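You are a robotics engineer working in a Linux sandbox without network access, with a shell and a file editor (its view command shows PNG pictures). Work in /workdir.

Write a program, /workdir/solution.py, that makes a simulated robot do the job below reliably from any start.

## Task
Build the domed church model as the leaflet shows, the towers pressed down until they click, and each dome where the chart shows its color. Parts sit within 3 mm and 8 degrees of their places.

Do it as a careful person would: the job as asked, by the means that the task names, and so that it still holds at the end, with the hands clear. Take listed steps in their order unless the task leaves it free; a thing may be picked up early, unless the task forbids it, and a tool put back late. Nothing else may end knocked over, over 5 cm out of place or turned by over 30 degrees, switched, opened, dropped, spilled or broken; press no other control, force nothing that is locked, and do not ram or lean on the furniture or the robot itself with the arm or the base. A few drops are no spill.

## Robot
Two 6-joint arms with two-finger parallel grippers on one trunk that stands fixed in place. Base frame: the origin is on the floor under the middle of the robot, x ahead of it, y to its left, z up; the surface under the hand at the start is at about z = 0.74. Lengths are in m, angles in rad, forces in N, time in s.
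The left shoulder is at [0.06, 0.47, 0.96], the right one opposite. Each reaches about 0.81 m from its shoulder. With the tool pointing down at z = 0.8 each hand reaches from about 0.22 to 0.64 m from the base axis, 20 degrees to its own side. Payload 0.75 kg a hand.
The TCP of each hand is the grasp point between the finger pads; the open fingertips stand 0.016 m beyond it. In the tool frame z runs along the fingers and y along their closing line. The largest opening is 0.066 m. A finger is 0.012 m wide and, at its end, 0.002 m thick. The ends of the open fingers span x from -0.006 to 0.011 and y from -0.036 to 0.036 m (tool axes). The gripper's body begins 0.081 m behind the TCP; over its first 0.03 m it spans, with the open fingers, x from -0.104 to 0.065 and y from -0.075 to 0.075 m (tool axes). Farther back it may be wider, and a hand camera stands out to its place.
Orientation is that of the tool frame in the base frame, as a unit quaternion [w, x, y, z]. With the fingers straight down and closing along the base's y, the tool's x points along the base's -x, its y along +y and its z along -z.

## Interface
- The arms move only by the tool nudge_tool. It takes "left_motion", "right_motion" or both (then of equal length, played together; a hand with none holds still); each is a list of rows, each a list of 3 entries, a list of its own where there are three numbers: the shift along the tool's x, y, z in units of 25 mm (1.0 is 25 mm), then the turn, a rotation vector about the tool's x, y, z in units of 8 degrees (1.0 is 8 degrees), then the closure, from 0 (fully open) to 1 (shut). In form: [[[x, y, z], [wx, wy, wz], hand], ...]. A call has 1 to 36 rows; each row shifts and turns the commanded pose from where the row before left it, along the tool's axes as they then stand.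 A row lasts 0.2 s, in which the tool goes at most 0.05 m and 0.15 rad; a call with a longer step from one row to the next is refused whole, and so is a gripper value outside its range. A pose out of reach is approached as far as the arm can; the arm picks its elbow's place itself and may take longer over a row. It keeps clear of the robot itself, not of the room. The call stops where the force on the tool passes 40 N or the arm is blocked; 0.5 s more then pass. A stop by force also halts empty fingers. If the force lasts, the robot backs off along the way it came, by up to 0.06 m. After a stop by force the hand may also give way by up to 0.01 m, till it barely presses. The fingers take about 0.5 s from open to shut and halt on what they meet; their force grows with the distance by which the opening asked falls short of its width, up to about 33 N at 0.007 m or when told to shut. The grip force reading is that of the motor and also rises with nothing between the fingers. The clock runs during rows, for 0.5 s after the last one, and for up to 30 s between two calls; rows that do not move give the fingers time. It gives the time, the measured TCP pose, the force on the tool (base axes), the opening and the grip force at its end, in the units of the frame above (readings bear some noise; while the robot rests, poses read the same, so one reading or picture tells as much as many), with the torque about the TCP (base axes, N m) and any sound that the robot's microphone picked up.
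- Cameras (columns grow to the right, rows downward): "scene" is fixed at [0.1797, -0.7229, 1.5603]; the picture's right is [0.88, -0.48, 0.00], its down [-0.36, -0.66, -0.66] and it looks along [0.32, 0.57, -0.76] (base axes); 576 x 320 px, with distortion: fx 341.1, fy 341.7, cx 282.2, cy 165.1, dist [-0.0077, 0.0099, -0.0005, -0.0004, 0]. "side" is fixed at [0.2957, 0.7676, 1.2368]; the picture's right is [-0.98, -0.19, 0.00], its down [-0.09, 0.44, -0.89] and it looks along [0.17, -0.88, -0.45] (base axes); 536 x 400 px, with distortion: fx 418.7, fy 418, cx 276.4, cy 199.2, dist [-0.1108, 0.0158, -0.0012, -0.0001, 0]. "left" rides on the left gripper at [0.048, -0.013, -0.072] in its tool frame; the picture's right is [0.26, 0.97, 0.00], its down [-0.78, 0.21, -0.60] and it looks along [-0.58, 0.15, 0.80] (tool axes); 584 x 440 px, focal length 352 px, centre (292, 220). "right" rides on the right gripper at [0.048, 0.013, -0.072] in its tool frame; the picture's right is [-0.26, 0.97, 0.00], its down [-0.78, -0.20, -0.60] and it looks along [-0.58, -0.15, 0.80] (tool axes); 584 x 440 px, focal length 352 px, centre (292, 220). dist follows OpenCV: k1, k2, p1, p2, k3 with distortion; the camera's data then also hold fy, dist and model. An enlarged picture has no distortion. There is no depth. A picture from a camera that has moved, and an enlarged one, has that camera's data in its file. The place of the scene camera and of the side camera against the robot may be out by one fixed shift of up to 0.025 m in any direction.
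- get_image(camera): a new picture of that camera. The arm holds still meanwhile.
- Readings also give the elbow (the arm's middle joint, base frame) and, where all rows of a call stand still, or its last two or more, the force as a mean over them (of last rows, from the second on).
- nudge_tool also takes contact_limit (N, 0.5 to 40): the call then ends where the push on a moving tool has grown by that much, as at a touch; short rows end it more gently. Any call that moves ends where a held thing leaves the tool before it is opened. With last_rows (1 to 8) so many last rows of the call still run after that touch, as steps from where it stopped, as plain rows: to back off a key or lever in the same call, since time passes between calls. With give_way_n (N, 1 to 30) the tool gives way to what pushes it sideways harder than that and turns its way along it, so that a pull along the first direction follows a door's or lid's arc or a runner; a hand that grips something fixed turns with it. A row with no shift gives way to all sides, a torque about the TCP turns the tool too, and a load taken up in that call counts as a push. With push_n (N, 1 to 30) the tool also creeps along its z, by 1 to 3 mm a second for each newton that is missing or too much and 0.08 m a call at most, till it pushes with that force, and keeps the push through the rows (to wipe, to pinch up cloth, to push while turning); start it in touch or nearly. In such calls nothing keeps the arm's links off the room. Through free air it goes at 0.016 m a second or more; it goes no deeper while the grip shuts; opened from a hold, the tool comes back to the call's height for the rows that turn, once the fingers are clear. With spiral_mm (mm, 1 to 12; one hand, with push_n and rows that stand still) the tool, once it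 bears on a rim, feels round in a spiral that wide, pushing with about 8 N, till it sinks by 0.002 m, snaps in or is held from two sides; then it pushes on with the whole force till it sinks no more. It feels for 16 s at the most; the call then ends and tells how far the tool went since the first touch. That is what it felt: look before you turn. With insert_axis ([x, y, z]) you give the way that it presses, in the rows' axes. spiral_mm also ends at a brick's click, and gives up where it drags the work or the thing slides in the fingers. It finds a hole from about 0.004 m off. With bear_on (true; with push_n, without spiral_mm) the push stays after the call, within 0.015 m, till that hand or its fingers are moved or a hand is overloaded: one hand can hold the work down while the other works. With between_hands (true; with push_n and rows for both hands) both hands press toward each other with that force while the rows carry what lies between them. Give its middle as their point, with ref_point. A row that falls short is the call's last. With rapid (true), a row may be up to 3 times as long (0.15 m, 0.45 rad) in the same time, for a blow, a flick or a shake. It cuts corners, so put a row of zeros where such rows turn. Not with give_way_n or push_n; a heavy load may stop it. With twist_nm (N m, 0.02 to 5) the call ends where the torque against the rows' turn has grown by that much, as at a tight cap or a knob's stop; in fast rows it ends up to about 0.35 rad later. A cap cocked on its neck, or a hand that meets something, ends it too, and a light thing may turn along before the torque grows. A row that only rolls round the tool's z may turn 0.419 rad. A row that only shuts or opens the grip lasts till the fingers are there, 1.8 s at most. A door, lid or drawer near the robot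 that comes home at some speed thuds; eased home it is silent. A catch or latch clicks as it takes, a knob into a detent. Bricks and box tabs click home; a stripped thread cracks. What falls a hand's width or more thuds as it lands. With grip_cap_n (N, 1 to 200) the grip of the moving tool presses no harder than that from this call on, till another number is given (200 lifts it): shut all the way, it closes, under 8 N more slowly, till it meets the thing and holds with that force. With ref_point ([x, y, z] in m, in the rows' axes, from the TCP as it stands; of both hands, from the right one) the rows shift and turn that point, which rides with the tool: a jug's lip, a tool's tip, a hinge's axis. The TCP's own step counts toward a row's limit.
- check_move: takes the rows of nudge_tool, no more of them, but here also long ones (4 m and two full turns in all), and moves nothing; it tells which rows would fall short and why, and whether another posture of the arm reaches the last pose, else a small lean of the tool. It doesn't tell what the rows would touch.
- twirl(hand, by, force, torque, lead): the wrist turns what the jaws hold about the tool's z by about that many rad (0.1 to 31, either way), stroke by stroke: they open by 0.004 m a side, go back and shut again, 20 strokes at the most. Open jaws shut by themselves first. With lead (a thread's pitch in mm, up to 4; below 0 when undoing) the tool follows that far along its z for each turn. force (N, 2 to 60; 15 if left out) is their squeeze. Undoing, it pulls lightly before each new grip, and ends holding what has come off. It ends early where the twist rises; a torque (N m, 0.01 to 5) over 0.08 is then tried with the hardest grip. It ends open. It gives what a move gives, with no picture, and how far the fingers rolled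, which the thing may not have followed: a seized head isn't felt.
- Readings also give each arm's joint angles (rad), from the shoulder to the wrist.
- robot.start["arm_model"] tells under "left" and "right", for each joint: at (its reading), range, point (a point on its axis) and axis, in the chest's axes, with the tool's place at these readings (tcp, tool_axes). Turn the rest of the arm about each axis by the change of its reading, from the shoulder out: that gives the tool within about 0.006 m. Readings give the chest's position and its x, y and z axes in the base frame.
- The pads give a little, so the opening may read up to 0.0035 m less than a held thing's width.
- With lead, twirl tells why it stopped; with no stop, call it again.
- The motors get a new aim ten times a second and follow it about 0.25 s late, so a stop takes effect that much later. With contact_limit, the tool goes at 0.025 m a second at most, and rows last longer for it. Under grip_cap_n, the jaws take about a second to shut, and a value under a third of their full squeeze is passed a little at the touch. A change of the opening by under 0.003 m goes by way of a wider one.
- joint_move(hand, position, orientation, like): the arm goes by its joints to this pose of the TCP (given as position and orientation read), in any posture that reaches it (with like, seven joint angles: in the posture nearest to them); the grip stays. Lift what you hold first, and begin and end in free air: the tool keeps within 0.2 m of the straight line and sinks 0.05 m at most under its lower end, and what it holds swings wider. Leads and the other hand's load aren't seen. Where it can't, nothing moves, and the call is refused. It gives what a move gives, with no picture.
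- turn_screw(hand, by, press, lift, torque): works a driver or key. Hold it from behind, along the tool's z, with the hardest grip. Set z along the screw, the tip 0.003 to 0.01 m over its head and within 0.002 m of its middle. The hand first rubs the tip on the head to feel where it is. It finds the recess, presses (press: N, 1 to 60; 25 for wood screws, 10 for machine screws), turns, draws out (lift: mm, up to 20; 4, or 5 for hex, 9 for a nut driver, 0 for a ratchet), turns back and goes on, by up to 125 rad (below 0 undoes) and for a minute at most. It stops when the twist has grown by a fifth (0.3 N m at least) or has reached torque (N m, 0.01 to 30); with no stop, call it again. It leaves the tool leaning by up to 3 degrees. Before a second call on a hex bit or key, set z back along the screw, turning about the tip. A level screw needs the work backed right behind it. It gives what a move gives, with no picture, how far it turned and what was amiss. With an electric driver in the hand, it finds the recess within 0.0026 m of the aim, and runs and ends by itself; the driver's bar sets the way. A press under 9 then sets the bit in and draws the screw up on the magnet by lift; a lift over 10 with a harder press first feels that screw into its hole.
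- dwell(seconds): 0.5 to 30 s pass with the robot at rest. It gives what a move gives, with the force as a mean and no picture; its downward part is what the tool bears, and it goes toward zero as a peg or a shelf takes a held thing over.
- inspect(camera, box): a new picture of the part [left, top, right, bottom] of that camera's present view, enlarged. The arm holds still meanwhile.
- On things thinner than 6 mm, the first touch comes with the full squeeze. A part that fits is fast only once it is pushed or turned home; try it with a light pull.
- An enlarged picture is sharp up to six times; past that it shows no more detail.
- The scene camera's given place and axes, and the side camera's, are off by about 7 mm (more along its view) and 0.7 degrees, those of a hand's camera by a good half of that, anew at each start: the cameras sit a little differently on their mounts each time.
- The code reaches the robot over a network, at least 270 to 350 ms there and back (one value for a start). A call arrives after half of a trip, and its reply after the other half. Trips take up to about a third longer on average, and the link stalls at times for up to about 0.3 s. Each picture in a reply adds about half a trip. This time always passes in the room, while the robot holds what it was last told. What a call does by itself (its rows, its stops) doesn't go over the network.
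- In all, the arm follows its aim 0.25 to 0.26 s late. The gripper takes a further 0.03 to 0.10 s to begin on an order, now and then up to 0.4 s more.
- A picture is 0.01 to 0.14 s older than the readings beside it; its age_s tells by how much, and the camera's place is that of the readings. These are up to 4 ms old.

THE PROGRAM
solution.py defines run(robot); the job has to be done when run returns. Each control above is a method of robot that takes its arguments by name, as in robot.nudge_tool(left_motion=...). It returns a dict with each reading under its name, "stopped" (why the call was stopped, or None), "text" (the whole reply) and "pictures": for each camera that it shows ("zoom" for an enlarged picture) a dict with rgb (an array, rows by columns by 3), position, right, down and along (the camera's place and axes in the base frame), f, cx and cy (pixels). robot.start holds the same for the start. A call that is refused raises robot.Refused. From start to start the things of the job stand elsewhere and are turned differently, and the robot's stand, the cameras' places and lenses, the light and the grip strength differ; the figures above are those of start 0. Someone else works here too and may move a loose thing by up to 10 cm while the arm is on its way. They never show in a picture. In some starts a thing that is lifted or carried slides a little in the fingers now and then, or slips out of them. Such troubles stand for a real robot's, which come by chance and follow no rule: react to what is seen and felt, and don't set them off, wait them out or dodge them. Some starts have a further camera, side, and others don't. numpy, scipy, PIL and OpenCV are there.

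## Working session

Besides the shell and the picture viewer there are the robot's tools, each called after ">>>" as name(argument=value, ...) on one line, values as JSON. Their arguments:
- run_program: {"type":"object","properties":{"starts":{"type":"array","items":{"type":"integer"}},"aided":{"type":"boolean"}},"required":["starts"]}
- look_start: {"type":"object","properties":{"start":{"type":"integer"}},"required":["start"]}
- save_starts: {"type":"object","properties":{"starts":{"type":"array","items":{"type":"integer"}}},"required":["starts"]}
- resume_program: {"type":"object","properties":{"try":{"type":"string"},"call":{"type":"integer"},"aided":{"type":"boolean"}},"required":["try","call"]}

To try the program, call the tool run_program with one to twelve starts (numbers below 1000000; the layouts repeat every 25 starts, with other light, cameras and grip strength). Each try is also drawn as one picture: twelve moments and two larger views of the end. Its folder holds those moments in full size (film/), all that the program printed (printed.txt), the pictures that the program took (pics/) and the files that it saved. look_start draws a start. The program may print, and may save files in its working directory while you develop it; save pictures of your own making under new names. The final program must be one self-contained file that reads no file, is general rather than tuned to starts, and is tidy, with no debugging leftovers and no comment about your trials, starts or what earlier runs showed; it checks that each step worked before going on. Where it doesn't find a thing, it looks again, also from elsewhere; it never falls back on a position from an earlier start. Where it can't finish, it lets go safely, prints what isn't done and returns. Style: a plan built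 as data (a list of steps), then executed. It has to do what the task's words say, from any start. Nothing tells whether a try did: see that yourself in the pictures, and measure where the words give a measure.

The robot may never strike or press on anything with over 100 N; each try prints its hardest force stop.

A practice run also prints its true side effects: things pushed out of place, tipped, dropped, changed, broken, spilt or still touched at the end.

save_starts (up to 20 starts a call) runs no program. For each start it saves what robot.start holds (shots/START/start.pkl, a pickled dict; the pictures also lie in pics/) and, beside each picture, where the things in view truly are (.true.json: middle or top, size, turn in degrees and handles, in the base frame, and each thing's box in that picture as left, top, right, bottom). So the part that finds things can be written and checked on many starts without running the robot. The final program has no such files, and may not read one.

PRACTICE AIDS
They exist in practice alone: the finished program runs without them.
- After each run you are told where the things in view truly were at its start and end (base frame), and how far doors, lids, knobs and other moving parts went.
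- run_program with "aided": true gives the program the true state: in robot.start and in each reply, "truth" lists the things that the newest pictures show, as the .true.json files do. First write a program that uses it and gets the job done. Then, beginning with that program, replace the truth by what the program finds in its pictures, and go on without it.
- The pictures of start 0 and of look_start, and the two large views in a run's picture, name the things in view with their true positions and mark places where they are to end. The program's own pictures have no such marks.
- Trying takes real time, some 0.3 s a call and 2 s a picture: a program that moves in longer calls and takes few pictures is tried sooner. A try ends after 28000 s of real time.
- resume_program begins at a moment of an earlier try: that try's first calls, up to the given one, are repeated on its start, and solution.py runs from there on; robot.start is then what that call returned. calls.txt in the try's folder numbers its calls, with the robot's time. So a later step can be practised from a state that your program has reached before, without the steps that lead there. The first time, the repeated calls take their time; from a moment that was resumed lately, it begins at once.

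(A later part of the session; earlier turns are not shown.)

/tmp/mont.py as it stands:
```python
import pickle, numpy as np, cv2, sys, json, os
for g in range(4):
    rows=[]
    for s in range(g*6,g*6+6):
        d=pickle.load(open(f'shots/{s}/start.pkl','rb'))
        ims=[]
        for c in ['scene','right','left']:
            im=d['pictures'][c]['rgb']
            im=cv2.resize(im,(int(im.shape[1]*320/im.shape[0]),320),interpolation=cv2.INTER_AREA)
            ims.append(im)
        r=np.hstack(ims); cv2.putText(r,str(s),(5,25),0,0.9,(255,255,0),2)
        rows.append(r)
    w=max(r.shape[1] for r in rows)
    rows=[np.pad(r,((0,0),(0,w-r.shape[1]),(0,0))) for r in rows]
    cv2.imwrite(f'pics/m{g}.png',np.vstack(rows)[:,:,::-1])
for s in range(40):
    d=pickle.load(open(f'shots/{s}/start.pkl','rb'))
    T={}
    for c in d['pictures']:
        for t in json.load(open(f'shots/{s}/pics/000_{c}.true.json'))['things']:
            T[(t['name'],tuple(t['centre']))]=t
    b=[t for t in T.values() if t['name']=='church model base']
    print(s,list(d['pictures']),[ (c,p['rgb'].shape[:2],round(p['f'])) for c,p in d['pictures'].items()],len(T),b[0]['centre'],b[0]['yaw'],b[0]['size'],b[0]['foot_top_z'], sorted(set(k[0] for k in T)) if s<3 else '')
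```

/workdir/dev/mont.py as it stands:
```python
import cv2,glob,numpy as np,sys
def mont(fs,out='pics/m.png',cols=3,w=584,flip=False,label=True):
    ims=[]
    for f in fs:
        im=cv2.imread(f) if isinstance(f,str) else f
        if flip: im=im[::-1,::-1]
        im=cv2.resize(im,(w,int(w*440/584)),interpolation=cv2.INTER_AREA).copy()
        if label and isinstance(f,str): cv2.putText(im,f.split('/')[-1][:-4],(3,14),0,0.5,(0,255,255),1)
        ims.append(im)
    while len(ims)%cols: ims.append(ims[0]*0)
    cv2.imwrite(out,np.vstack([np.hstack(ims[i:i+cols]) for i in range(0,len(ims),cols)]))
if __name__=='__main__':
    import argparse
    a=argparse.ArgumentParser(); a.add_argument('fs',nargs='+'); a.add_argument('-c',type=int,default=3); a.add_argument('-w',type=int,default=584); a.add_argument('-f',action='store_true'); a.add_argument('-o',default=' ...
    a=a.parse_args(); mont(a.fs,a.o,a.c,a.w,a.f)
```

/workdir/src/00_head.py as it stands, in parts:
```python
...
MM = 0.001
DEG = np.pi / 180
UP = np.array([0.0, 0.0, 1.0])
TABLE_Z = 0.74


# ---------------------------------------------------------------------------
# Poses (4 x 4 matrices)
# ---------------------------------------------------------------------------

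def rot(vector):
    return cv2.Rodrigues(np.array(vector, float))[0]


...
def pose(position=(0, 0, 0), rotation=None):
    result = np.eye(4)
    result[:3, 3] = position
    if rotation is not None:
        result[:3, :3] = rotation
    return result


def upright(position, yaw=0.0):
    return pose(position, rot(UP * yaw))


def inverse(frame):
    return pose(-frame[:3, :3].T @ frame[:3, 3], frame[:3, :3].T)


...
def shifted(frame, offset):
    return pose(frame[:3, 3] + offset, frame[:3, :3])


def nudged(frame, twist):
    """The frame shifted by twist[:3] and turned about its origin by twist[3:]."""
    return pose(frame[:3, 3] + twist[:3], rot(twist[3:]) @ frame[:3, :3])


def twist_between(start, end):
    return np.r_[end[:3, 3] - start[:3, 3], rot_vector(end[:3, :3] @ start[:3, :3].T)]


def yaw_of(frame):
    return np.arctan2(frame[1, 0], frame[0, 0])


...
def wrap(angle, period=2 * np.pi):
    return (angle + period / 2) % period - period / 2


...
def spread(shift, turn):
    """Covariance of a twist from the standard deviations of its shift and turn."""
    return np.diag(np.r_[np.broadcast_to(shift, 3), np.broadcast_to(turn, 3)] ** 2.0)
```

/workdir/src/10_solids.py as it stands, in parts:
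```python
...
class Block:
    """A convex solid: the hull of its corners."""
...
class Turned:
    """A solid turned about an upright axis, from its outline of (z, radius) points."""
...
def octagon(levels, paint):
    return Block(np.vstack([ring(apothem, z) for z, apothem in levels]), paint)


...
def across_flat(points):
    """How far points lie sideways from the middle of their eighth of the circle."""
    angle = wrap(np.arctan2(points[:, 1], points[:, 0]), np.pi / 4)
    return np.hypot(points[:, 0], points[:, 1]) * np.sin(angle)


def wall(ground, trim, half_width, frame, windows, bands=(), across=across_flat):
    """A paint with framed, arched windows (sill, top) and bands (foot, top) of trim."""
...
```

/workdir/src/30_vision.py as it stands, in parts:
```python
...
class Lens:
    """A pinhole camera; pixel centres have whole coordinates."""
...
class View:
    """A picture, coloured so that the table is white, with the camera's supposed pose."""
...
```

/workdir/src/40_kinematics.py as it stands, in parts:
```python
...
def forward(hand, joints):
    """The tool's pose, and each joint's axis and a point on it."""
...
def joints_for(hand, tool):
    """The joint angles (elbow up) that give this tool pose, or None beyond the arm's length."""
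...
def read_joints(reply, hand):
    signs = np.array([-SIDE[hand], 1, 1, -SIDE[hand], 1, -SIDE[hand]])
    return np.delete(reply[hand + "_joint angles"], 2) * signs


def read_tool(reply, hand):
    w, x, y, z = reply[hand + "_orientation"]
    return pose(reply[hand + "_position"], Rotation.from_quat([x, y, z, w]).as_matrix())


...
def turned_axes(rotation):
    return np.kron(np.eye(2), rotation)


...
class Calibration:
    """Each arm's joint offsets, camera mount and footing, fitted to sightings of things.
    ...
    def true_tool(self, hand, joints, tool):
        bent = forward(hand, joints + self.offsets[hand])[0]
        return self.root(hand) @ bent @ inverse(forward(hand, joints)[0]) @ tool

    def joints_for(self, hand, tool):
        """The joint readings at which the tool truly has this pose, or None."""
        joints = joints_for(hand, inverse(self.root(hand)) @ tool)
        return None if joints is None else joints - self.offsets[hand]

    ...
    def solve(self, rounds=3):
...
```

View /workdir/pics/m.png

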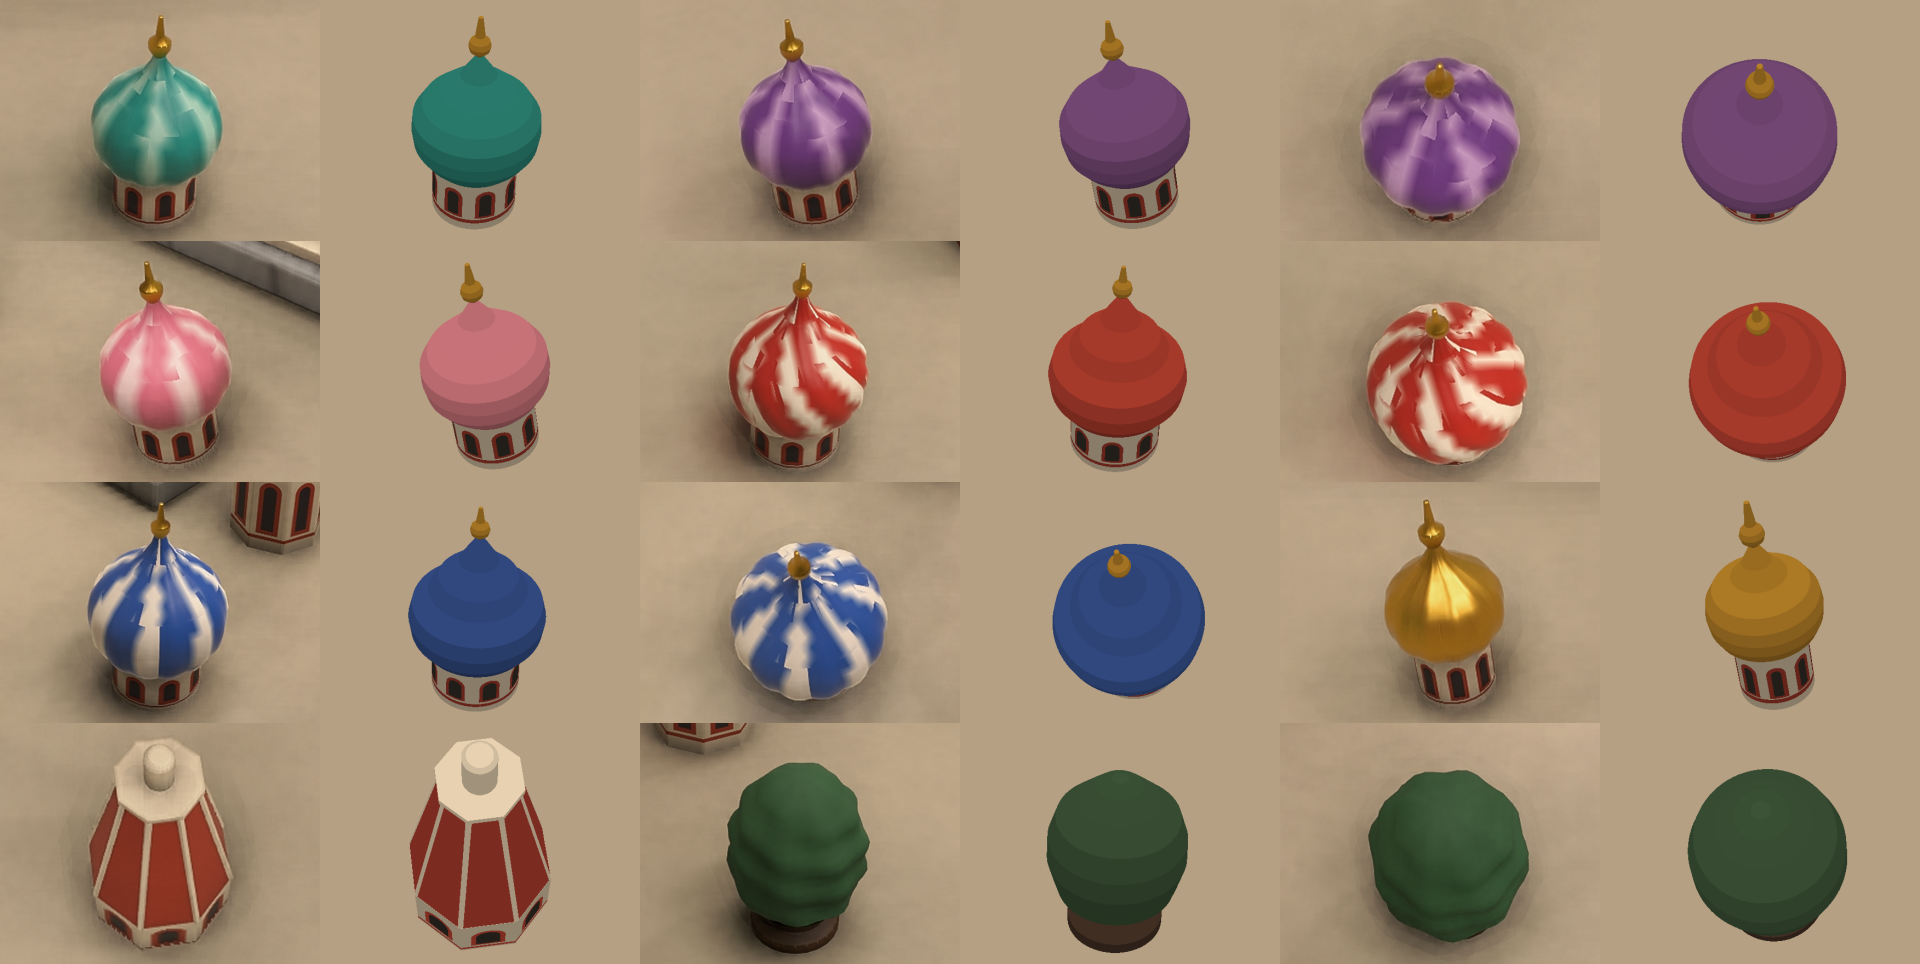

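```bash
cd /workdir && python dev/mont.py -c 3 -w 584 start0/pics/000_left.png start0/pics/000_right.png start0/pics/000_side.png runs/010_start0/pics/023_left.png runs/010_start0/pics/055_left.png runs/010_start0/pics/097_right.png; cat runs/010_start0/calls.txt | head -20; python -c "
import pickle;print(pickle.load(open('dev/base_p.pkl','rb')));print(pickle.load(open('dev/finger_p.pkl','rb')))"
```

```text
1 3.7 s nudge_tool
2 8.0 s nudge_tool
3 11.7 s nudge_tool
4 12.1 s get_image
5 12.6 s inspect
6 15.8 s nudge_tool
7 16.1 s get_image
8 16.6 s inspect
9 19.7 s nudge_tool
10 20.1 s get_image
11 20.6 s inspect
12 23.8 s nudge_tool
13 24.4 s get_image
14 24.9 s inspect
15 27.9 s nudge_tool
16 28.2 s get_image
17 28.8 s inspect
18 32.2 s nudge_tool
19 32.5 s get_image
20 33.1 s inspect
{'cx': 17.5, 'cy': 8.5, 'deck': 34.0, 'half': 97.0, 'slab': np.float64(2.8730933678625825), 'over': np.float64(2.3898173545535957), 'plinth': 14.0, 'pitch': 70.0, 'top': 46.0, 'r0': 8.75, 'r1': 6.25, 'r2': 4.25, 'tx': -104.5, 'ty': -91.5, 'tr': 3.25, 'th': 12.0, 'sw': 26.0, 'sd': np.float64(26.993712214489314), 'wp': 15.83, 'w0': np.float64(18.08928356420838), 'w1': np.float64(27.908178633070033), 'ww': np.float64(2.911373230483423), 'wo': 7.92}
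{'zt': np.float64(17.506596532141227), 'xa': np.float64(-2.079450736863975), 'xb': np.float64(7.984942448104139), 't': np.float64(1.9097619010407736), 'xc': np.float64(-18.981960853590724), 'xd': np.float64(17.64208750532124), 'tb': np.float64(22.70581622165717), 'yi': np.float64(4.978868663802125), 'y0': np.float64(0.26199164704358996)}
```

View /workdir/pics/m.png

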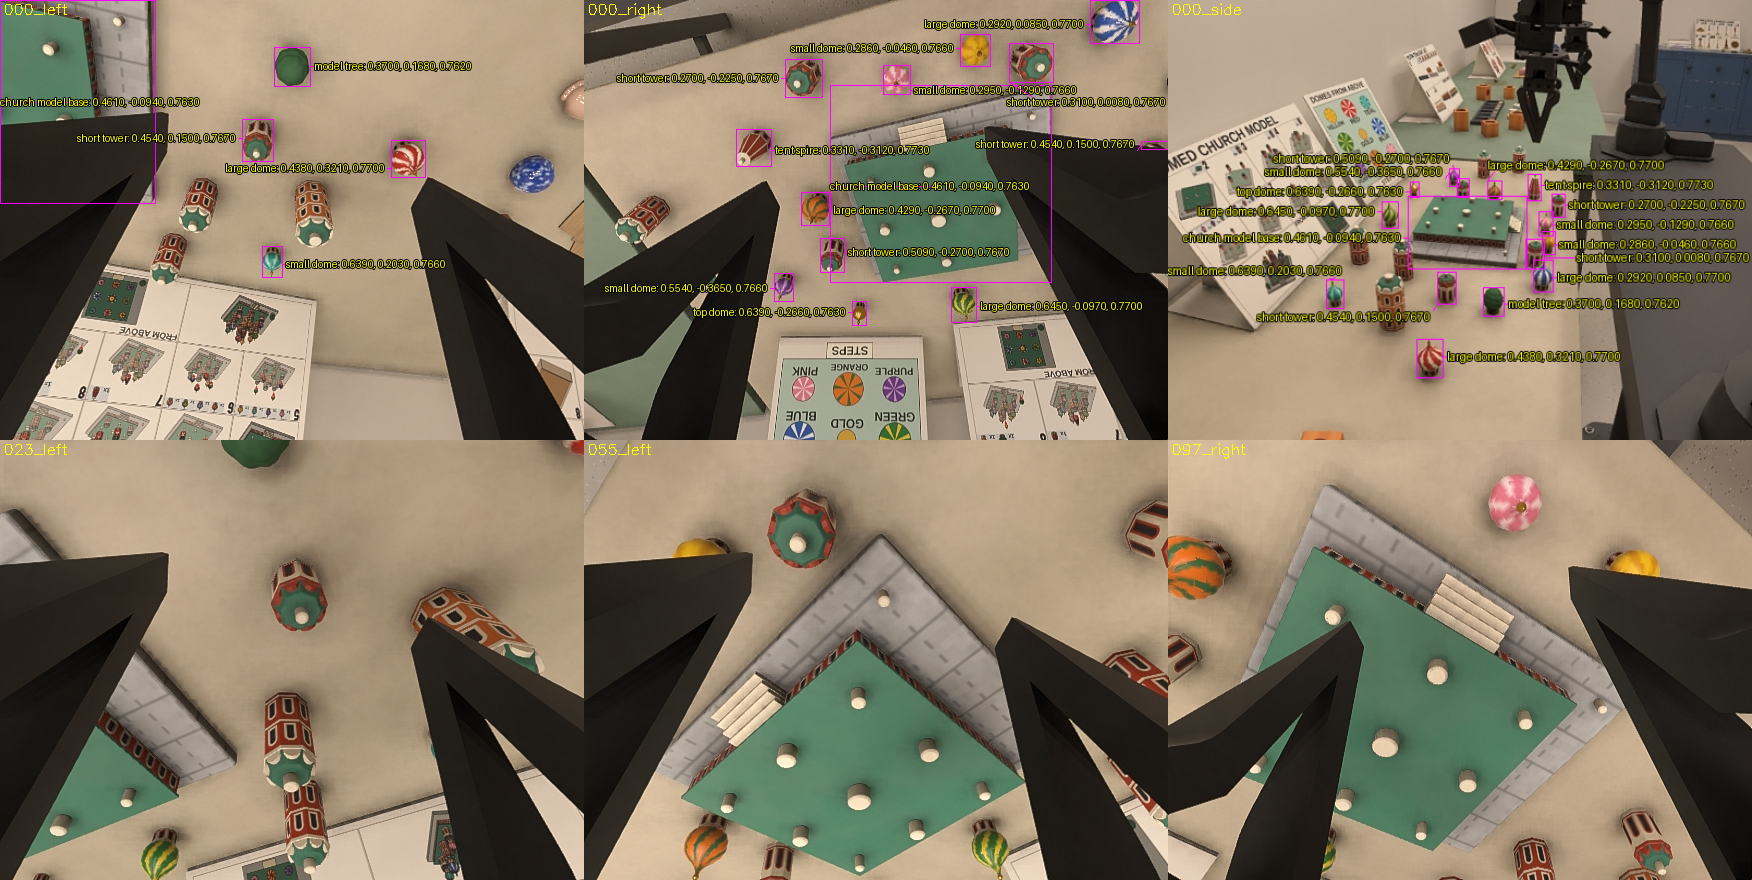

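```bash
cd /workdir && cat > src/20_shapes.py <<'EOF'
# ---------------------------------------------------------------------------
# The kit (sizes in mm; colours relative to the table's)
# ---------------------------------------------------------------------------

DECK_MIDDLE, DECK_TOP, PLAZA_TOP, PEG_PITCH = np.array([17.5, 8.5]), 34.0, 14.0, 70.0
TREE_SPOT = np.array([-104.5, -91.5])


def base_solids():
    """The base; its steps face -y."""
    x, y = DECK_MIDDLE

    def across(points):
        off = points[:, :2] - DECK_MIDDLE
        return wrap(np.where(np.abs(off[:, 0]) > np.abs(off[:, 1]), off[:, 1], off[:, 0]) + 7.92, 15.83)

    solids = [box((-127.5, 127.5), (-116.5, 116.5), (0, PLAZA_TOP), GREY),
              box((x - 94.6, x + 94.6), (y - 94.6, y + 94.6), (PLAZA_TOP, 31.1),
                  wall(RED * 0.7, CREAM * 0.7, 2.9, 1.2, [(18, 28)], across=across)),
              box((x - 97, x + 97), (y - 97, y + 97), (31.1, DECK_TOP), GREEN),
              peg(3.25, PLAZA_TOP, PLAZA_TOP + 12, TREE_SPOT)]
    for step in range(4):
        solids.append(box((x - 26, x + 26), (y - 121.6 + 6.75 * step, y - 94.6),
                          (PLAZA_TOP, PLAZA_TOP + 4.3 * (step + 1)), CREAM * 0.95))
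    for spot in itertools.product((-1, 0, 1), repeat=2):
        radius = (8.75, 6.25, 4.25)[np.abs(spot).sum()]
        solids.append(peg(radius, DECK_TOP, DECK_TOP + 12, DECK_MIDDLE + PEG_PITCH * np.array(spot)))
    return solids


def tower_solids(apothem, eaves, roof, peg_radius, paint, trim):
    solids = [octagon([(0, apothem), (eaves - 2.5, apothem)], paint),
              octagon([(eaves - 2.5, apothem + 0.8), (eaves, apothem + 0.8)], trim),
              octagon([(eaves, apothem), (roof, apothem * 0.73)], GREEN),
              peg(peg_radius, roof, roof + 9)]
    gable = np.array([(apothem - np.sin(t) - depth, 0.37 * apothem * np.cos(t), eaves + 6.2 * np.sin(t))
                      for t in np.linspace(0, np.pi, 5) for depth in (0, 2)])
    return solids + [Block(gable @ rot(UP * side * np.pi / 4).T, trim) for side in range(8)]


def dome_solids(radius, height, drum, colour):
    shares = np.array([(0, 0.67), (0.08, 0.84), (0.18, 0.96), (0.3, 1), (0.42, 0.96), (0.54, 0.8),
                       (0.66, 0.56), (0.8, 0.28), (1, 0.04)])
    bulb = shares * (height - 23, radius) + (13.3, 0)
    finial = np.array([(-10, 0.9), (-8.7, 2.1), (-7.5, 2.45), (-6.3, 2.1), (-5, 1.1), (0, 0.5)])
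    windows = wall(CREAM * 0.85, RED * 0.8, 0.145 * drum, 0.9, [(3.8, 10.2)], [(1.8, 2.8)])
    return [Turned([(0, drum), (13.3, drum)], windows), Turned(bulb, np.array(colour)),
            Turned(finial + (height, 0), GOLD)]


def spire_solids():
    def tent(points):
        rib = np.abs(across_flat(points)) > np.hypot(*points[:, :2].T) * np.sin(np.pi / 8) - 0.55
        return np.where(rib[:, None], CREAM * 0.95, RED * 0.9)

    return [octagon([(0, 14.3), (15.4, 14.3)], wall(CREAM * 0.9, RED, 2.6, 1.1, [(3.1, 10.5)], [(0.6, 1.7)])),
            octagon([(15.4, 14.3), (55.5, 7.2)], tent), octagon([(55.5, 7.9), (57.5, 7.9)], CREAM),
            peg(3.25, 57.5, 67)]


def tree_solids():
    crown = [(9, 8), (12, 13.5), (16, 15.6), (21, 16.5), (27, 16.3), (33, 14.4), (38, 11), (42, 6.5), (44, 2)]
    return [Turned([(0, 11.6), (3, 11.6), (4, 6.3), (9, 6.3)], np.array([0.36, 0.29, 0.27])),
            Turned(crown, np.array([0.33, 0.52, 0.42]))]


def finger_solids(opening):
    """Both fingers in the tool's axes."""
    tip = [(x, y, 17.5) for x in (-2.1, 8.0) for y in (0.26, 1.9)]
    root = [(x, y, -60) for x in (-29.6, 23.7) for y in (7.9, 35.8)]
    corners = np.array(tip + root) + (0, opening / 2 / MM, 0)
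    return [Block(corners * (1, side, 1), BLACK) for side in (-1, 1)]


# seat: where the next part rests; grip: height and width at which the fingers hold it
Kind = namedtuple("Kind", "solids radius height seat grip_height grip_width sided")

BASE = base_solids()
KINDS = {
    "short tower": Kind(tower_solids(14.3, 38, 46, 3.4, wall(CREAM * 0.95, RED, 2.2, 1.3, [(8, 27)], [(2.7, 4)]), RED),
                        16.3, 55, 46, 26, 28.6, True),
    "tall tower": Kind(tower_solids(17.1, 58.5, 67.5, 4.9, wall(RED, CREAM * 0.95, 2.7, 1.4, [(9, 24), (35.5, 50.5)],
                                                              [(3, 4.6), (31, 32.6)]), CREAM * 0.95),
                       19.4, 76.5, 67.5, 44, 34.2, True),
    "central tower": Kind(tower_solids(20.3, 76, 85, 6.6, wall(ORANGE, CREAM * 0.95, 3.1, 1.6, [(8, 20), (31, 43), (54, 66)],
                                                             [(2.8, 4.8), (25.2, 27.2), (47.6, 49.6)]), CREAM * 0.95),
                          22.8, 94, 85, 62, 40.6, True),
    "tent spire": Kind(spire_solids(), 15.5, 67, 57.5, 10, 28.6, True),
    "tree": Kind(tree_solids(), 16.5, 44, None, 23, 32, False),
    "gold dome": Kind(dome_solids(11.4, 46, 7.4, GOLD), 11.5, 46, None, 20, 23, False),
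}
for name, colour in (("pink", (1.25, 0.85, 1.05)), ("purple", (0.7, 0.5, 0.95)),
                     ("teal", (0.35, 0.85, 0.92)), ("yellow", (1.3, 1.1, 0.4))):
    KINDS[name + " dome"] = Kind(dome_solids(14.3, 52, 9.5, colour), 14.5, 52, None, 22, 29, False)
for name, colour in (("orange", (1.0, 0.68, 0.36)), ("blue", (0.5, 0.65, 1.1)),
                     ("green", (0.6, 0.82, 0.4)), ("red", (1.1, 0.6, 0.58))):
    KINDS[name + " dome"] = Kind(dome_solids(18.1, 60, 12, colour), 18, 60, None, 24, 36, False)


EOF
python - <<'EOF'
s=open('/workdir/src/00_head.py').read()
s=s.replace('''TABLE_Z = 0.74
''','''TABLE_Z = 0.74

# Colours, relative to the table's
CREAM, DARK, BLACK = np.array([[1.27, 1.31, 1.35], [0.26, 0.26, 0.28], [0.2, 0.2, 0.22]])
RED, GREEN, GREY = np.array([[1.0, 0.4, 0.36], [0.43, 0.72, 0.68], [0.82, 0.88, 1.0]])
ORANGE, GOLD = np.array([[1.2, 0.68, 0.38], [1.0, 0.8, 0.3]])
''')
open('/workdir/src/00_head.py','w').write(s)
EOF
cat > dev/xarm.py <<'EOF'
# ---- experiment harness (development only)
import pickle,sys,os,time
np.set_printoptions(precision=1,suppress=True,linewidth=220)
LOG=[]
def slim(r): return {k:v for k,v in r.items() if k not in('text',)}
def load_cal(n):
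    B,out=pickle.load(open(f'/workdir/dev/cal_009_start{n}.pkl','rb')); st=pickle.load(open(f'/workdir/shots/{n}/start.pkl','rb'))
    c=Calibration(st); c.stands=[B]
    c.sightings=[Sighting(o['h'],read_joints(o['r'],o['h']),o['cam']@inverse(c.given_mount[o['h']]),Fit(*o['fit']),0) for o in out]
    c.solve(8); return c,st
def table_colour(rgb,ref=None):
    a=rgb[::3,::3].reshape(-1,3).astype(float)+1
    l=np.log(a); c=np.c_[l[:,0]-l[:,1],l[:,2]-l[:,1]]
    m=(a[:,1]>90)
    c0=np.median(c[m],0) if ref is None else np.log(ref[[0,2]]/ref[1])
    for w in (0.06,0.04,0.03):
        k=m&(np.abs(c-c0).max(1)<w)
        if k.sum()<30: return ref
        c0=np.median(c[k],0)
    return np.median(a[k],0)
def pointing(yaw,lean,roll=0): return rot(UP*yaw)@rot([0,-lean,0])@FINGERS_DOWN@rot(UP*roll)
class X:
    def __init__(s,robot,h,c,st):
        s.robot,s.h,s.c=robot,h,c; s.r=robot.start; s.aim=read_tool(s.r,h); s.g=0; s.white=table_colour(st['pictures'][h]['rgb'])
    def tool(s): return s.c.true_tool(s.h,read_joints(s.r,s.h),read_tool(s.r,s.h))
    def cmd(s,T): return forward(s.h,s.c.joints_for(s.h,T))[0]
    def rows(s,poses,step=0.04):
        rows=[]
        for P in poses:
            tw=twist_between(s.aim,P); n=max(1,int(np.ceil(max(np.linalg.norm(tw[:3])/step,np.linalg.norm(tw[3:])/0.13))))
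            for i in range(n):
                R=s.aim[:3,:3]; rows.append([(R.T@tw[:3]/n/0.025).tolist(),(R.T@tw[3:]/n/(8*DEG)).tolist(),float(s.g)]); s.aim=nudged(s.aim,tw/n)
        return rows
    def still(s,n): return [[[0,0,0],[0,0,0],float(s.g)]]*n
    def play(s,rows,**kw):
        for i in range(0,len(rows),36): s.r=s.robot.nudge_tool(**{s.h+'_motion':rows[i:i+36]},**kw)
        return s.r
    def travel(s,T):
        q0=joints_for(s.h,s.aim); q1=s.c.joints_for(s.h,T); P=forward(s.h,q1)[0]; tw=twist_between(s.aim,P)
        n=int(max(np.linalg.norm(tw[:3])/0.03,np.abs(q1-q0).max()/0.08,np.linalg.norm(tw[3:])/0.1))+1
        return s.play(s.rows([forward(s.h,q0+(q1-q0)*(i+1)/n)[0] for i in range(n)])+s.still(2))
    def glide(s,T,step=0.02,hold=2,**kw): return s.play(s.rows([s.cmd(T)],step)+s.still(hold),**kw)
    def shift(s,tw,step=0.01,hold=2,**kw): return s.play(s.rows([nudged(s.aim,np.r_[tw,0,0,0][:6])],step)+s.still(hold),**kw)
    def settle(s,T,n=3,tol=0.0007,z=True):
        for i in range(n):
            e=twist_between(s.tool(),T)
            if not z or abs(e[2])<0.002: e[2]=0
            if np.linalg.norm(e[:2])<tol and e[2]==0 and np.linalg.norm(e[3:])<0.01: break
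            s.shift(e)
    def grip(s,g,n=5,**kw): s.g=g; return s.play(s.still(n),**kw)
    def look(s,tag=''):
        r=s.robot.get_image(camera=s.h); P=r['pictures'][s.h]; LOG.append((tag,s.h,slim(s.r),slim(r),s.aim.copy())); s.truth=r.get('truth')
        h,w=P['rgb'].shape[:2]; M=s.c.mount[s.h]
        s.white=table_colour(P['rgb'],s.white)
        return View((P['rgb']/s.white).astype(np.float32),Lens(P['f'],P['cx']-.5,P['cy']-.5,w,h),s.tool()@M,[(finger_solids(s.r[s.h+'_width']),inverse(M))])
    def say(s,tag,T=None,text=False):
        r=s.r; e=twist_between(T,s.tool()) if T is not None else np.r_[s.tool()[:3,3]-UP*0.74,0,0,0]; lag=twist_between(s.aim,read_tool(r,s.h))
        print(tag,'t%.0f'%r['t'],'e',e[:3]*1000,e[3:]/DEG,'lag',lag[:3]*1000,'F',np.array(r[s.h+'_ft_force']),'w%.1f g%.0f'%(r[s.h+'_width']*1000,r[s.h+'_grip_force']),r['stopped'] or '',{k:v for k,v in r.items() if not k.startswith(('left','right','chest')) and k not in('t','stopped','text','pictures','truth')} or '')
        if text: print('   TEXT',[l for l in r['text'].split('\n') if not l.startswith(('left','right','chest','t:'))][:6])
def table_cov(v,xy=0.003,yaw=0.1):
    A=turned_axes(v.frame[:3,:3].T); return A@spread([xy,xy,0.0004],[0.002,0.002,yaw])@A.T
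def fit_on_table(v,kind,W,xy=0.004,yaw=0.1,levels=(4,2,1)):
    f=v.fit([(KINDS[kind].solids,np.eye(4))],inverse(v.frame)@W,table_cov(v,xy,yaw),levels=levels); return v.frame@f.frame,f
def save(): pickle.dump(LOG,open('log.pkl','wb'))
EOF
cat > dev/build.sh <<'EOF'
#!/bin/bash
# usage: dev/build.sh extra files...
cd /workdir; cat src/00*.py src/10*.py src/20*.py src/30*.py src/40*.py "$@" > solution.py; python -c "import ast;ast.parse(open('solution.py').read())"
EOF
chmod +x dev/build.sh
cat > dev/x1.py <<'EOF'
def run(robot):
    c,st=load_cal(0); A={h:X(robot,h,c,st) for h in HANDS}; B=c.stands[0]
    for h in HANDS: A[h].travel(pose([0.3,0.5*SIDE[h],1.05],pointing(0,0)))
    a=A['right']; kind='short tower'; K=KINDS[kind]
    W=upright([0.509,-0.27,0.74],(141+22.5)*DEG)
    az=np.arctan2(W[1,3]+0.47,W[0,3]-0.06); yaw=az+wrap(yaw_of(W)-az,np.pi/4)
    G=lambda W,yaw:pose(W[:3,3]+UP*(K.grip_height+6)*MM,pointing(yaw,0))@pose([-0.003,0,0])
    T=shifted(G(W,yaw),UP*0.07); a.travel(shifted(T,UP*0.05)); a.glide(T); a.settle(T); a.say('above',T)
    v=a.look('above'); W,f=fit_on_table(v,kind,W); print(W[:3,3]*1000,yaw_of(W)/DEG,f.score)
    yaw=az+wrap(yaw_of(W)-az,np.pi/4); T=G(W,yaw); a.g=0.25
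    a.shift(twist_between(a.tool(),shifted(T,UP*0.02))); a.say('near',T); a.shift(twist_between(a.tool(),T)); a.say('at',T); a.settle(T); a.say('at',T)
    v=a.look('at'); W,f=fit_on_table(v,kind,W); print(W[:3,3]*1000,yaw_of(W)/DEG,f.score)
    a.grip(1); a.say('shut',T,True); hold=inverse(a.tool())@W
    def inhand(tag):
        v=a.look(tag); M=c.mount[a.h]; f=v.fit([(K.solids,np.eye(4))],inverse(M)@hold,spread(0.003,0.05),levels=(4,2,1)); H=M@f.frame
        d=twist_between(hold,H); print(tag,'inhand',H[:3,3]*1000,'d',d[:3]*1000,d[3:]/DEG,'score %.2f'%f.score,'sd',np.sqrt(np.diag(f.covariance))*[1000,1000,1000,57,57,57]); return v,H
    v,hold=inhand('shut')
    a.shift(UP*0.11,step=0.02); a.say('lifted',T); v,hold=inhand('lifted')
    # nearest corner peg
    S=min([B@upright(np.r_[DECK_MIDDLE+70*np.array([i,j]),34]*MM,np.pi/8) for i in(-1,1) for j in(-1,1)],key=lambda S:np.linalg.norm(S[:3,3]-[0.53,-0.18,0.77]))
    cur=a.tool()@hold; S=S@upright([0,0,0],-wrap(yaw_of(S)-yaw_of(cur),np.pi/4)+0) if False else upright(S[:3,3],yaw_of(cur)+wrap(yaw_of(S)-yaw_of(cur),np.pi/4))
    T=S@inverse(hold); H=shifted(T,UP*0.02)
    a.travel(shifted(T,UP*0.07)); a.glide(shifted(T,UP*0.03)); a.say('over',H); a.settle(H); a.say('hover',H)
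    v,hold=inhand('hover'); f=v.fit([(BASE,np.eye(4))],inverse(v.frame)@B,spread(0.002,0.005),others=[(K.solids,inverse(c.mount[a.h])@hold)],levels=(2,1))
    S2=v.frame@f.frame@inverse(B)@S; print('base seen',f.score,twist_between(S,S2)*[1000,1000,1000,57,57,57])
    T=S2@inverse(hold); H=shifted(T,UP*0.018); a.settle(H,z=False); a.say('hover',H)
    for k in range(6):
        a.shift(-UP*0.005,step=0.005); a.say('down%d'%k,T,k>3)
    v,hold=inhand('down')
    for n in (5,10,20,30):
        a.play(a.still(8),push_n=n); a.say('push%d'%n,T,True)
    v,hold=inhand('pushed')
    a.grip(0.3); a.say('open',T); a.shift(UP*0.08); a.say('up',T); a.look('end')
    save()
EOF
dev/build.sh dev/xarm.py dev/x1.py
```

```text
(no output)
```

>>> run_program(starts=[0], aided=true)

```text
start 0: the program ran to its end; ended at 71 s after 40 calls; force stops 1, the hardest at 40 N; side effects: none; picture: runs/011_start0/film.png
truly, at the start (base frame, m): church model base middle [0.461, -0.094, 0.763], turned -90.0 degrees; small dome middle [0.286, -0.046, 0.766], turned 122.0 degrees; small dome middle [0.639, 0.203, 0.766], turned 116.0 degrees; small dome middle [0.554, -0.365, 0.766], turned 155.0 degrees; small dome middle [0.295, -0.129, 0.766], turned 76.0 degrees; large dome middle [0.438, 0.321, 0.77], turned 10.0 degrees; large dome middle [0.645, -0.097, 0.77], turned 43.0 degrees; large dome middle [0.292, 0.085, 0.77], turned 83.0 degrees; large dome middle [0.429, -0.267, 0.77], turned 4.0 degrees; tent spire middle [0.331, -0.312, 0.773], turned -91.0 degrees; top dome middle [0.639, -0.266, 0.763], turned -56.0 degrees; model tree middle [0.37, 0.168, 0.762], turned 149.0 degrees; short tower middle [0.454, 0.15, 0.767], turned 17.0 degrees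; short tower middle [0.27, -0.225, 0.767], turned 158.0 degrees; short tower middle [0.31, 0.008, 0.767], turned -88.0 degrees; short tower middle [0.509, -0.27, 0.767], turned 141.0 degrees
truly, at the end (base frame, m): church model base middle [0.461, -0.094, 0.763], turned -89.0 degrees; small dome middle [0.286, -0.046, 0.766], turned 122.0 degrees; small dome middle [0.639, 0.203, 0.766], turned 116.0 degrees; small dome middle [0.554, -0.365, 0.766], turned 155.0 degrees; small dome middle [0.295, -0.129, 0.766], turned 76.0 degrees; large dome middle [0.438, 0.321, 0.77], turned 10.0 degrees; large dome middle [0.645, -0.097, 0.77], turned 43.0 degrees; large dome middle [0.292, 0.085, 0.77], turned 83.0 degrees; large dome middle [0.429, -0.267, 0.77], turned 4.0 degrees; tent spire middle [0.331, -0.312, 0.773], turned -91.0 degrees; top dome middle [0.639, -0.266, 0.763], turned -56.0 degrees; model tree middle [0.37, 0.168, 0.762], turned 149.0 degrees; short tower middle [0.454, 0.15, 0.767], turned 17.0 degrees; short tower middle [0.27, -0.225, 0.767], turned 158.0 degrees; short tower middle [0.31, 0.008, 0.767], turned -88.0 degrees; short tower middle [0.54, -0.181, 0.802], turned 135.0 degrees
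1  0.8] lag [ -6.6  -1.3 -13.7] F [-0.1  0.  -2.6] w27.4 g32  
lifted inhand [ 1.5  1.6 29.7] d [-0.1 -0.  -0. ] [-0.  -0.2  0.1] score 0.34 sd [0.2 0.2 0.4 0.3 0.4 0.4]
over t38 e [ 0.8  2.  13.5] [0.5 0.2 0.1] lag [0.8 1.9 3.5] F [ 0.3  0.5 -0.3] w27.4 g33  
hover t42 e [ 0.1 -0.6 -0.3] [-0.3 -0.1 -0.1] lag [0.6 2.6 3.2] F [-0.9  0.3  0.3] w27.4 g33  
hover inhand [ 1.6  1.6 29.7] d [ 0.1  0.  -0. ] [-0.   0.1 -0.1] score 0.34 sd [0.2 0.2 0.4 0.4 0.5 0.4]
base seen 0.43574894499378186 [-1.1  0.4  0.   0.2 -0.2 -0. ]
hover t45 e [-0.  -0.1 -7.3] [ 0.   0.1 -0.2] lag [-0.9  0.1 -5.8] F [4.6 3.  1. ] w27.4 g32  
down0 t47 e [-0.1 -0.3  7.8] [ 0.2 -0.1 -0.3] lag [-1.  -0.1 -3.6] F [3.1 0.9 0.7] w27.4 g33  
down1 t49 e [ 0.3 -0.1  7.6] [ 0.3 -0.3 -0.3] lag [-0.6  0.1  1.2] F [ 0.5 -0.7  0.1] w27.4 g33  
down2 t50 e [ 0.4 -0.1  4.9] [ 0.4 -0.2 -0.3] lag [-0.5  0.1  3.5] F [-1.8 -1.5  2.4] w27.4 g33  
down3 t52 e [ 0.6 -0.1  1.1] [ 0.4 -0.2 -0.3] lag [-0.3  0.1  4.7] F [-4.4 -3.7  9.4] w27.4 g33  {'heard': 'snap'}
down4 t54 e [ 0.6 -0.2  0.9] [ 0.4 -0.2 -0.3] lag [-0.3  0.1  9.5] F [-7.8 -4.5 15.1] w27.4 g33  
   TEXT []
down5 t55 e [ 0.8 -0.1  0.7] [ 0.5 -0.5 -0.3] lag [-0.1  0.2 14.3] F [-10.4  -6.5  21.9] w27.4 g33  
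   TEXT []
down inhand [ 1.7  1.4 29.6] d [ 0.1 -0.2 -0. ] [ 0.4 -0.   0. ] score 0.35 sd [0.2 0.3 0.4 0.4 0.5 0.4]
push5 t58 e [ 0.4 -0.1  1.1] [ 0.5 -0.5 -0.3] lag [-0.5  0.2 14.7] F [-0.7 -1.3  4. ] w27.4 g33  
   TEXT []
push10 t61 e [0.5 0.  0.8] [ 0.5 -0.5 -0.3] lag [-0.4  0.3 14.5] F [-5.6 -3.5 13.1] w27.4 g32  
   TEXT []
push20 t63 e [0.8 0.1 0.5] [ 0.6 -0.6 -0.3] lag [-0.1  0.4 14.2] F [-11.   -7.2  21.1] w27.4 g33  
   TEXT []
push30 t66 e [ 1.7  0.4 -0.8] [ 0.8 -0.8 -0.5] lag [ 0.8  0.7 12.9] F [-20.6 -12.4  31.3] w27.4 g33  
   TEXT []
pushed inhand [ 2.8  1.3 28.4] d [ 1.1 -0.1 -1.2] [ 0.3  0.2 -0. ] score 0.35 sd [0.2 0.2 0.4 0.4 0.5 0.4]
open t67 e [  0.3   6.6 -13.1] [ 0.9 -1.1 -0.1] lag [-0.8  7.1  0.6] F [-0.9 -0.6  1.1] w46.6 g0 stopped in row 2 (right hand): the force on the tool passed its limit at 40 N (the readings are from after the stop); the commanded pose is now the measured one {'stops so far': '1, the hardest at 40 N', 'stopped in row 2 (right hand)': 'the force on the tool passed its limit at 40 N (the readings are from after the stop); the commanded pose is now the measured one'}
up t70 e [-3.4  4.3 51.9] [0.2 0.2 0.2] lag [ -4.3   4.2 -14.6] F [ 0.3  0.5 -2.7] w46.6 g0  {'stops so far': '1, the hardest at 40 N'}
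```

```bash
cd /workdir && head -12 runs/011_start0/printed.txt; python dev/mont.py -c 4 -w 460 runs/011_start0/pics/0[0-9][0-9]_right.png; python - <<'EOF'
import pickle
L=pickle.load(open('/workdir/runs/011_start0/log.pkl','rb'))
print([l[0] for l in L]); print(L[-1][3]['truth'])
EOF
```

```text
above t18 e [-1.  -2.1 -1.4] [-0.7  0.2 -0.2] lag [-4.9 -0.  -7.7] F [-1.  -0.6 -1. ] w66.1 g0  
[ 502.3 -271.8  740.3] 163.18189295572813 0.5903224664201295
near t21 e [ 7.   2.3 32.9] [ 0.3 -1.2 -0.1] lag [1.8 2.9 5.4] F [1.4 0.2 1.2] w50.2 g0  
at t23 e [-1.  -0.4 -0.6] [ 0.1 -0.2 -0.1] lag [0.8 2.6 4.6] F [0.8 0.1 0.8] w50.2 g0  
at t28 e [-0.3 -0.1 -1.3] [-0.   0.4 -0. ] lag [-4.2  1.4 -3.5] F [-1.7 -2.  -0.5] w50.2 g0  
[ 502.7 -271.7  740.5] 163.31698416338537 0.4009887602008315
shut t30 e [ 0.3 -0.7 -1. ] [-0.3  0.2  0.1] lag [-3.6  0.9 -3.1] F [-1.  -0.6  0.7] w27.4 g33  
   TEXT []
shut inhand [ 1.7  1.6 29.7] d [-0.7  0.9 -1. ] [ 0.4 -1.3 -0.2] score 0.36 sd [0.2 0.2 0.4 0.4 0.5 0.4]
lifted t34 e [-3.  -1.5 98.6] [-0.4  1.1  0.8] lag [ -6.6  -1.3 -13.7] F [-0.1  0.  -2.6] w27.4 g32  
lifted inhand [ 1.5  1.6 29.7] d [-0.1 -0.  -0. ] [-0.  -0.2  0.1] score 0.34 sd [0.2 0.2 0.4 0.3 0.4 0.4]
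over t38 e [ 0.8  2.  13.5] [0.5 0.2 0.1] lag [0.8 1.9 3.5] F [ 0.3  0.5 -0.3] w27.4 g33  
['above', 'at', 'shut', 'lifted', 'hover', 'down', 'pushed', 'end']
[{'name': 'church model base', 'centre': [0.461, -0.094, 0.763], 'size': [0.255, 0.233, 0.046], 'yaw': -89.0, 'tilt': 0, 'foot_top_z': [0.74, 0.786]}, {'name': 'small dome', 'centre': [0.286, -0.046, 0.766], 'size': [0.029, 0.029, 0.052], 'yaw': 122.0, 'tilt': 0, 'foot_top_z': [0.74, 0.792]}, {'name': 'small dome', 'centre': [0.639, 0.203, 0.766], 'size': [0.029, 0.029, 0.052], 'yaw': 116.0, 'tilt': 0, 'foot_top_z': [0.74, 0.792]}, {'name': 'small dome', 'centre': [0.554, -0.365, 0.766], 'size': [0.029, 0.029, 0.052], 'yaw': 155.0, 'tilt': 0, 'foot_top_z': [0.74, 0.792]}, {'name': 'small dome', 'centre': [0.295, -0.129, 0.766], 'size': [0.029, 0.029, 0.052], 'yaw': 76.0, 'tilt': 0, 'foot_top_z': [0.74, 0.792]}, {'name': 'large dome', 'centre': [0.438, 0.321, 0.77], 'size': [0.036, 0.036, 0.06], 'yaw': 10.0, 'tilt': 0, 'foot_top_z': [0.74, 0.8]}, {'name': 'large dome', 'centre': [0.645, -0.097, 0.77], 'size': [0.036, 0.036, 0.06], 'yaw': 43.0, 'tilt': 0, 'foot_top_z': [0.74, 0.8]}, {'name': 'large dome', 'centre': [0.292, 0.085, 0.77], 'size': [0.036, 0.036, 0.06], 'yaw': 83.0, 'tilt': 0, 'foot_top_z': [0.74, 0.8]}, {'name': 'large dome', 'centre': [0.429, -0.267, 0.77], 'size': [0.036, 0.036, 0.06], 'yaw': 4.0, 'tilt': 0, 'foot_top_z': [0.74, 0.8]}, {'name': 'tent spire', 'centre': [0.331, -0.312, 0.773], 'size': [0.031, 0.031, 0.067], 'yaw': -91.0, 'tilt': 0, 'foot_top_z': [0.74, 0.807]}, {'name': 'top dome', 'centre': [0.639, -0.266, 0.763], 'size': [0.023, 0.023, 0.046], 'yaw': -56.0, 'tilt': 0, 'foot_top_z': [0.74, 0.786]}, {'name': 'model tree', 'centre': [0.37, 0.168, 0.762], 'size': [0.032, 0.032, 0.044], 'yaw':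 149.0, 'tilt': 0, 'foot_top_z': [0.74, 0.784]}, {'name': 'short tower', 'centre': [0.454, 0.15, 0.767], 'size': [0.031, 0.031, 0.055], 'yaw': 17.0, 'tilt': 0, 'foot_top_z': [0.74, 0.795]}, {'name': 'short tower', 'centre': [0.27, -0.225, 0.767], 'size': [0.031, 0.031, 0.055], 'yaw': 158.0, 'tilt': 0, 'foot_top_z': [0.74, 0.795]}, {'name': 'short tower', 'centre': [0.31, 0.008, 0.767], 'size': [0.031, 0.031, 0.055], 'yaw': -88.0, 'tilt': 0, 'foot_top_z': [0.74, 0.795]}, {'name': 'short tower', 'centre': [0.54, -0.181, 0.802], 'size': [0.031, 0.031, 0.055], 'yaw': 135.0, 'tilt': 0, 'foot_top_z': [0.774, 0.829]}]
```

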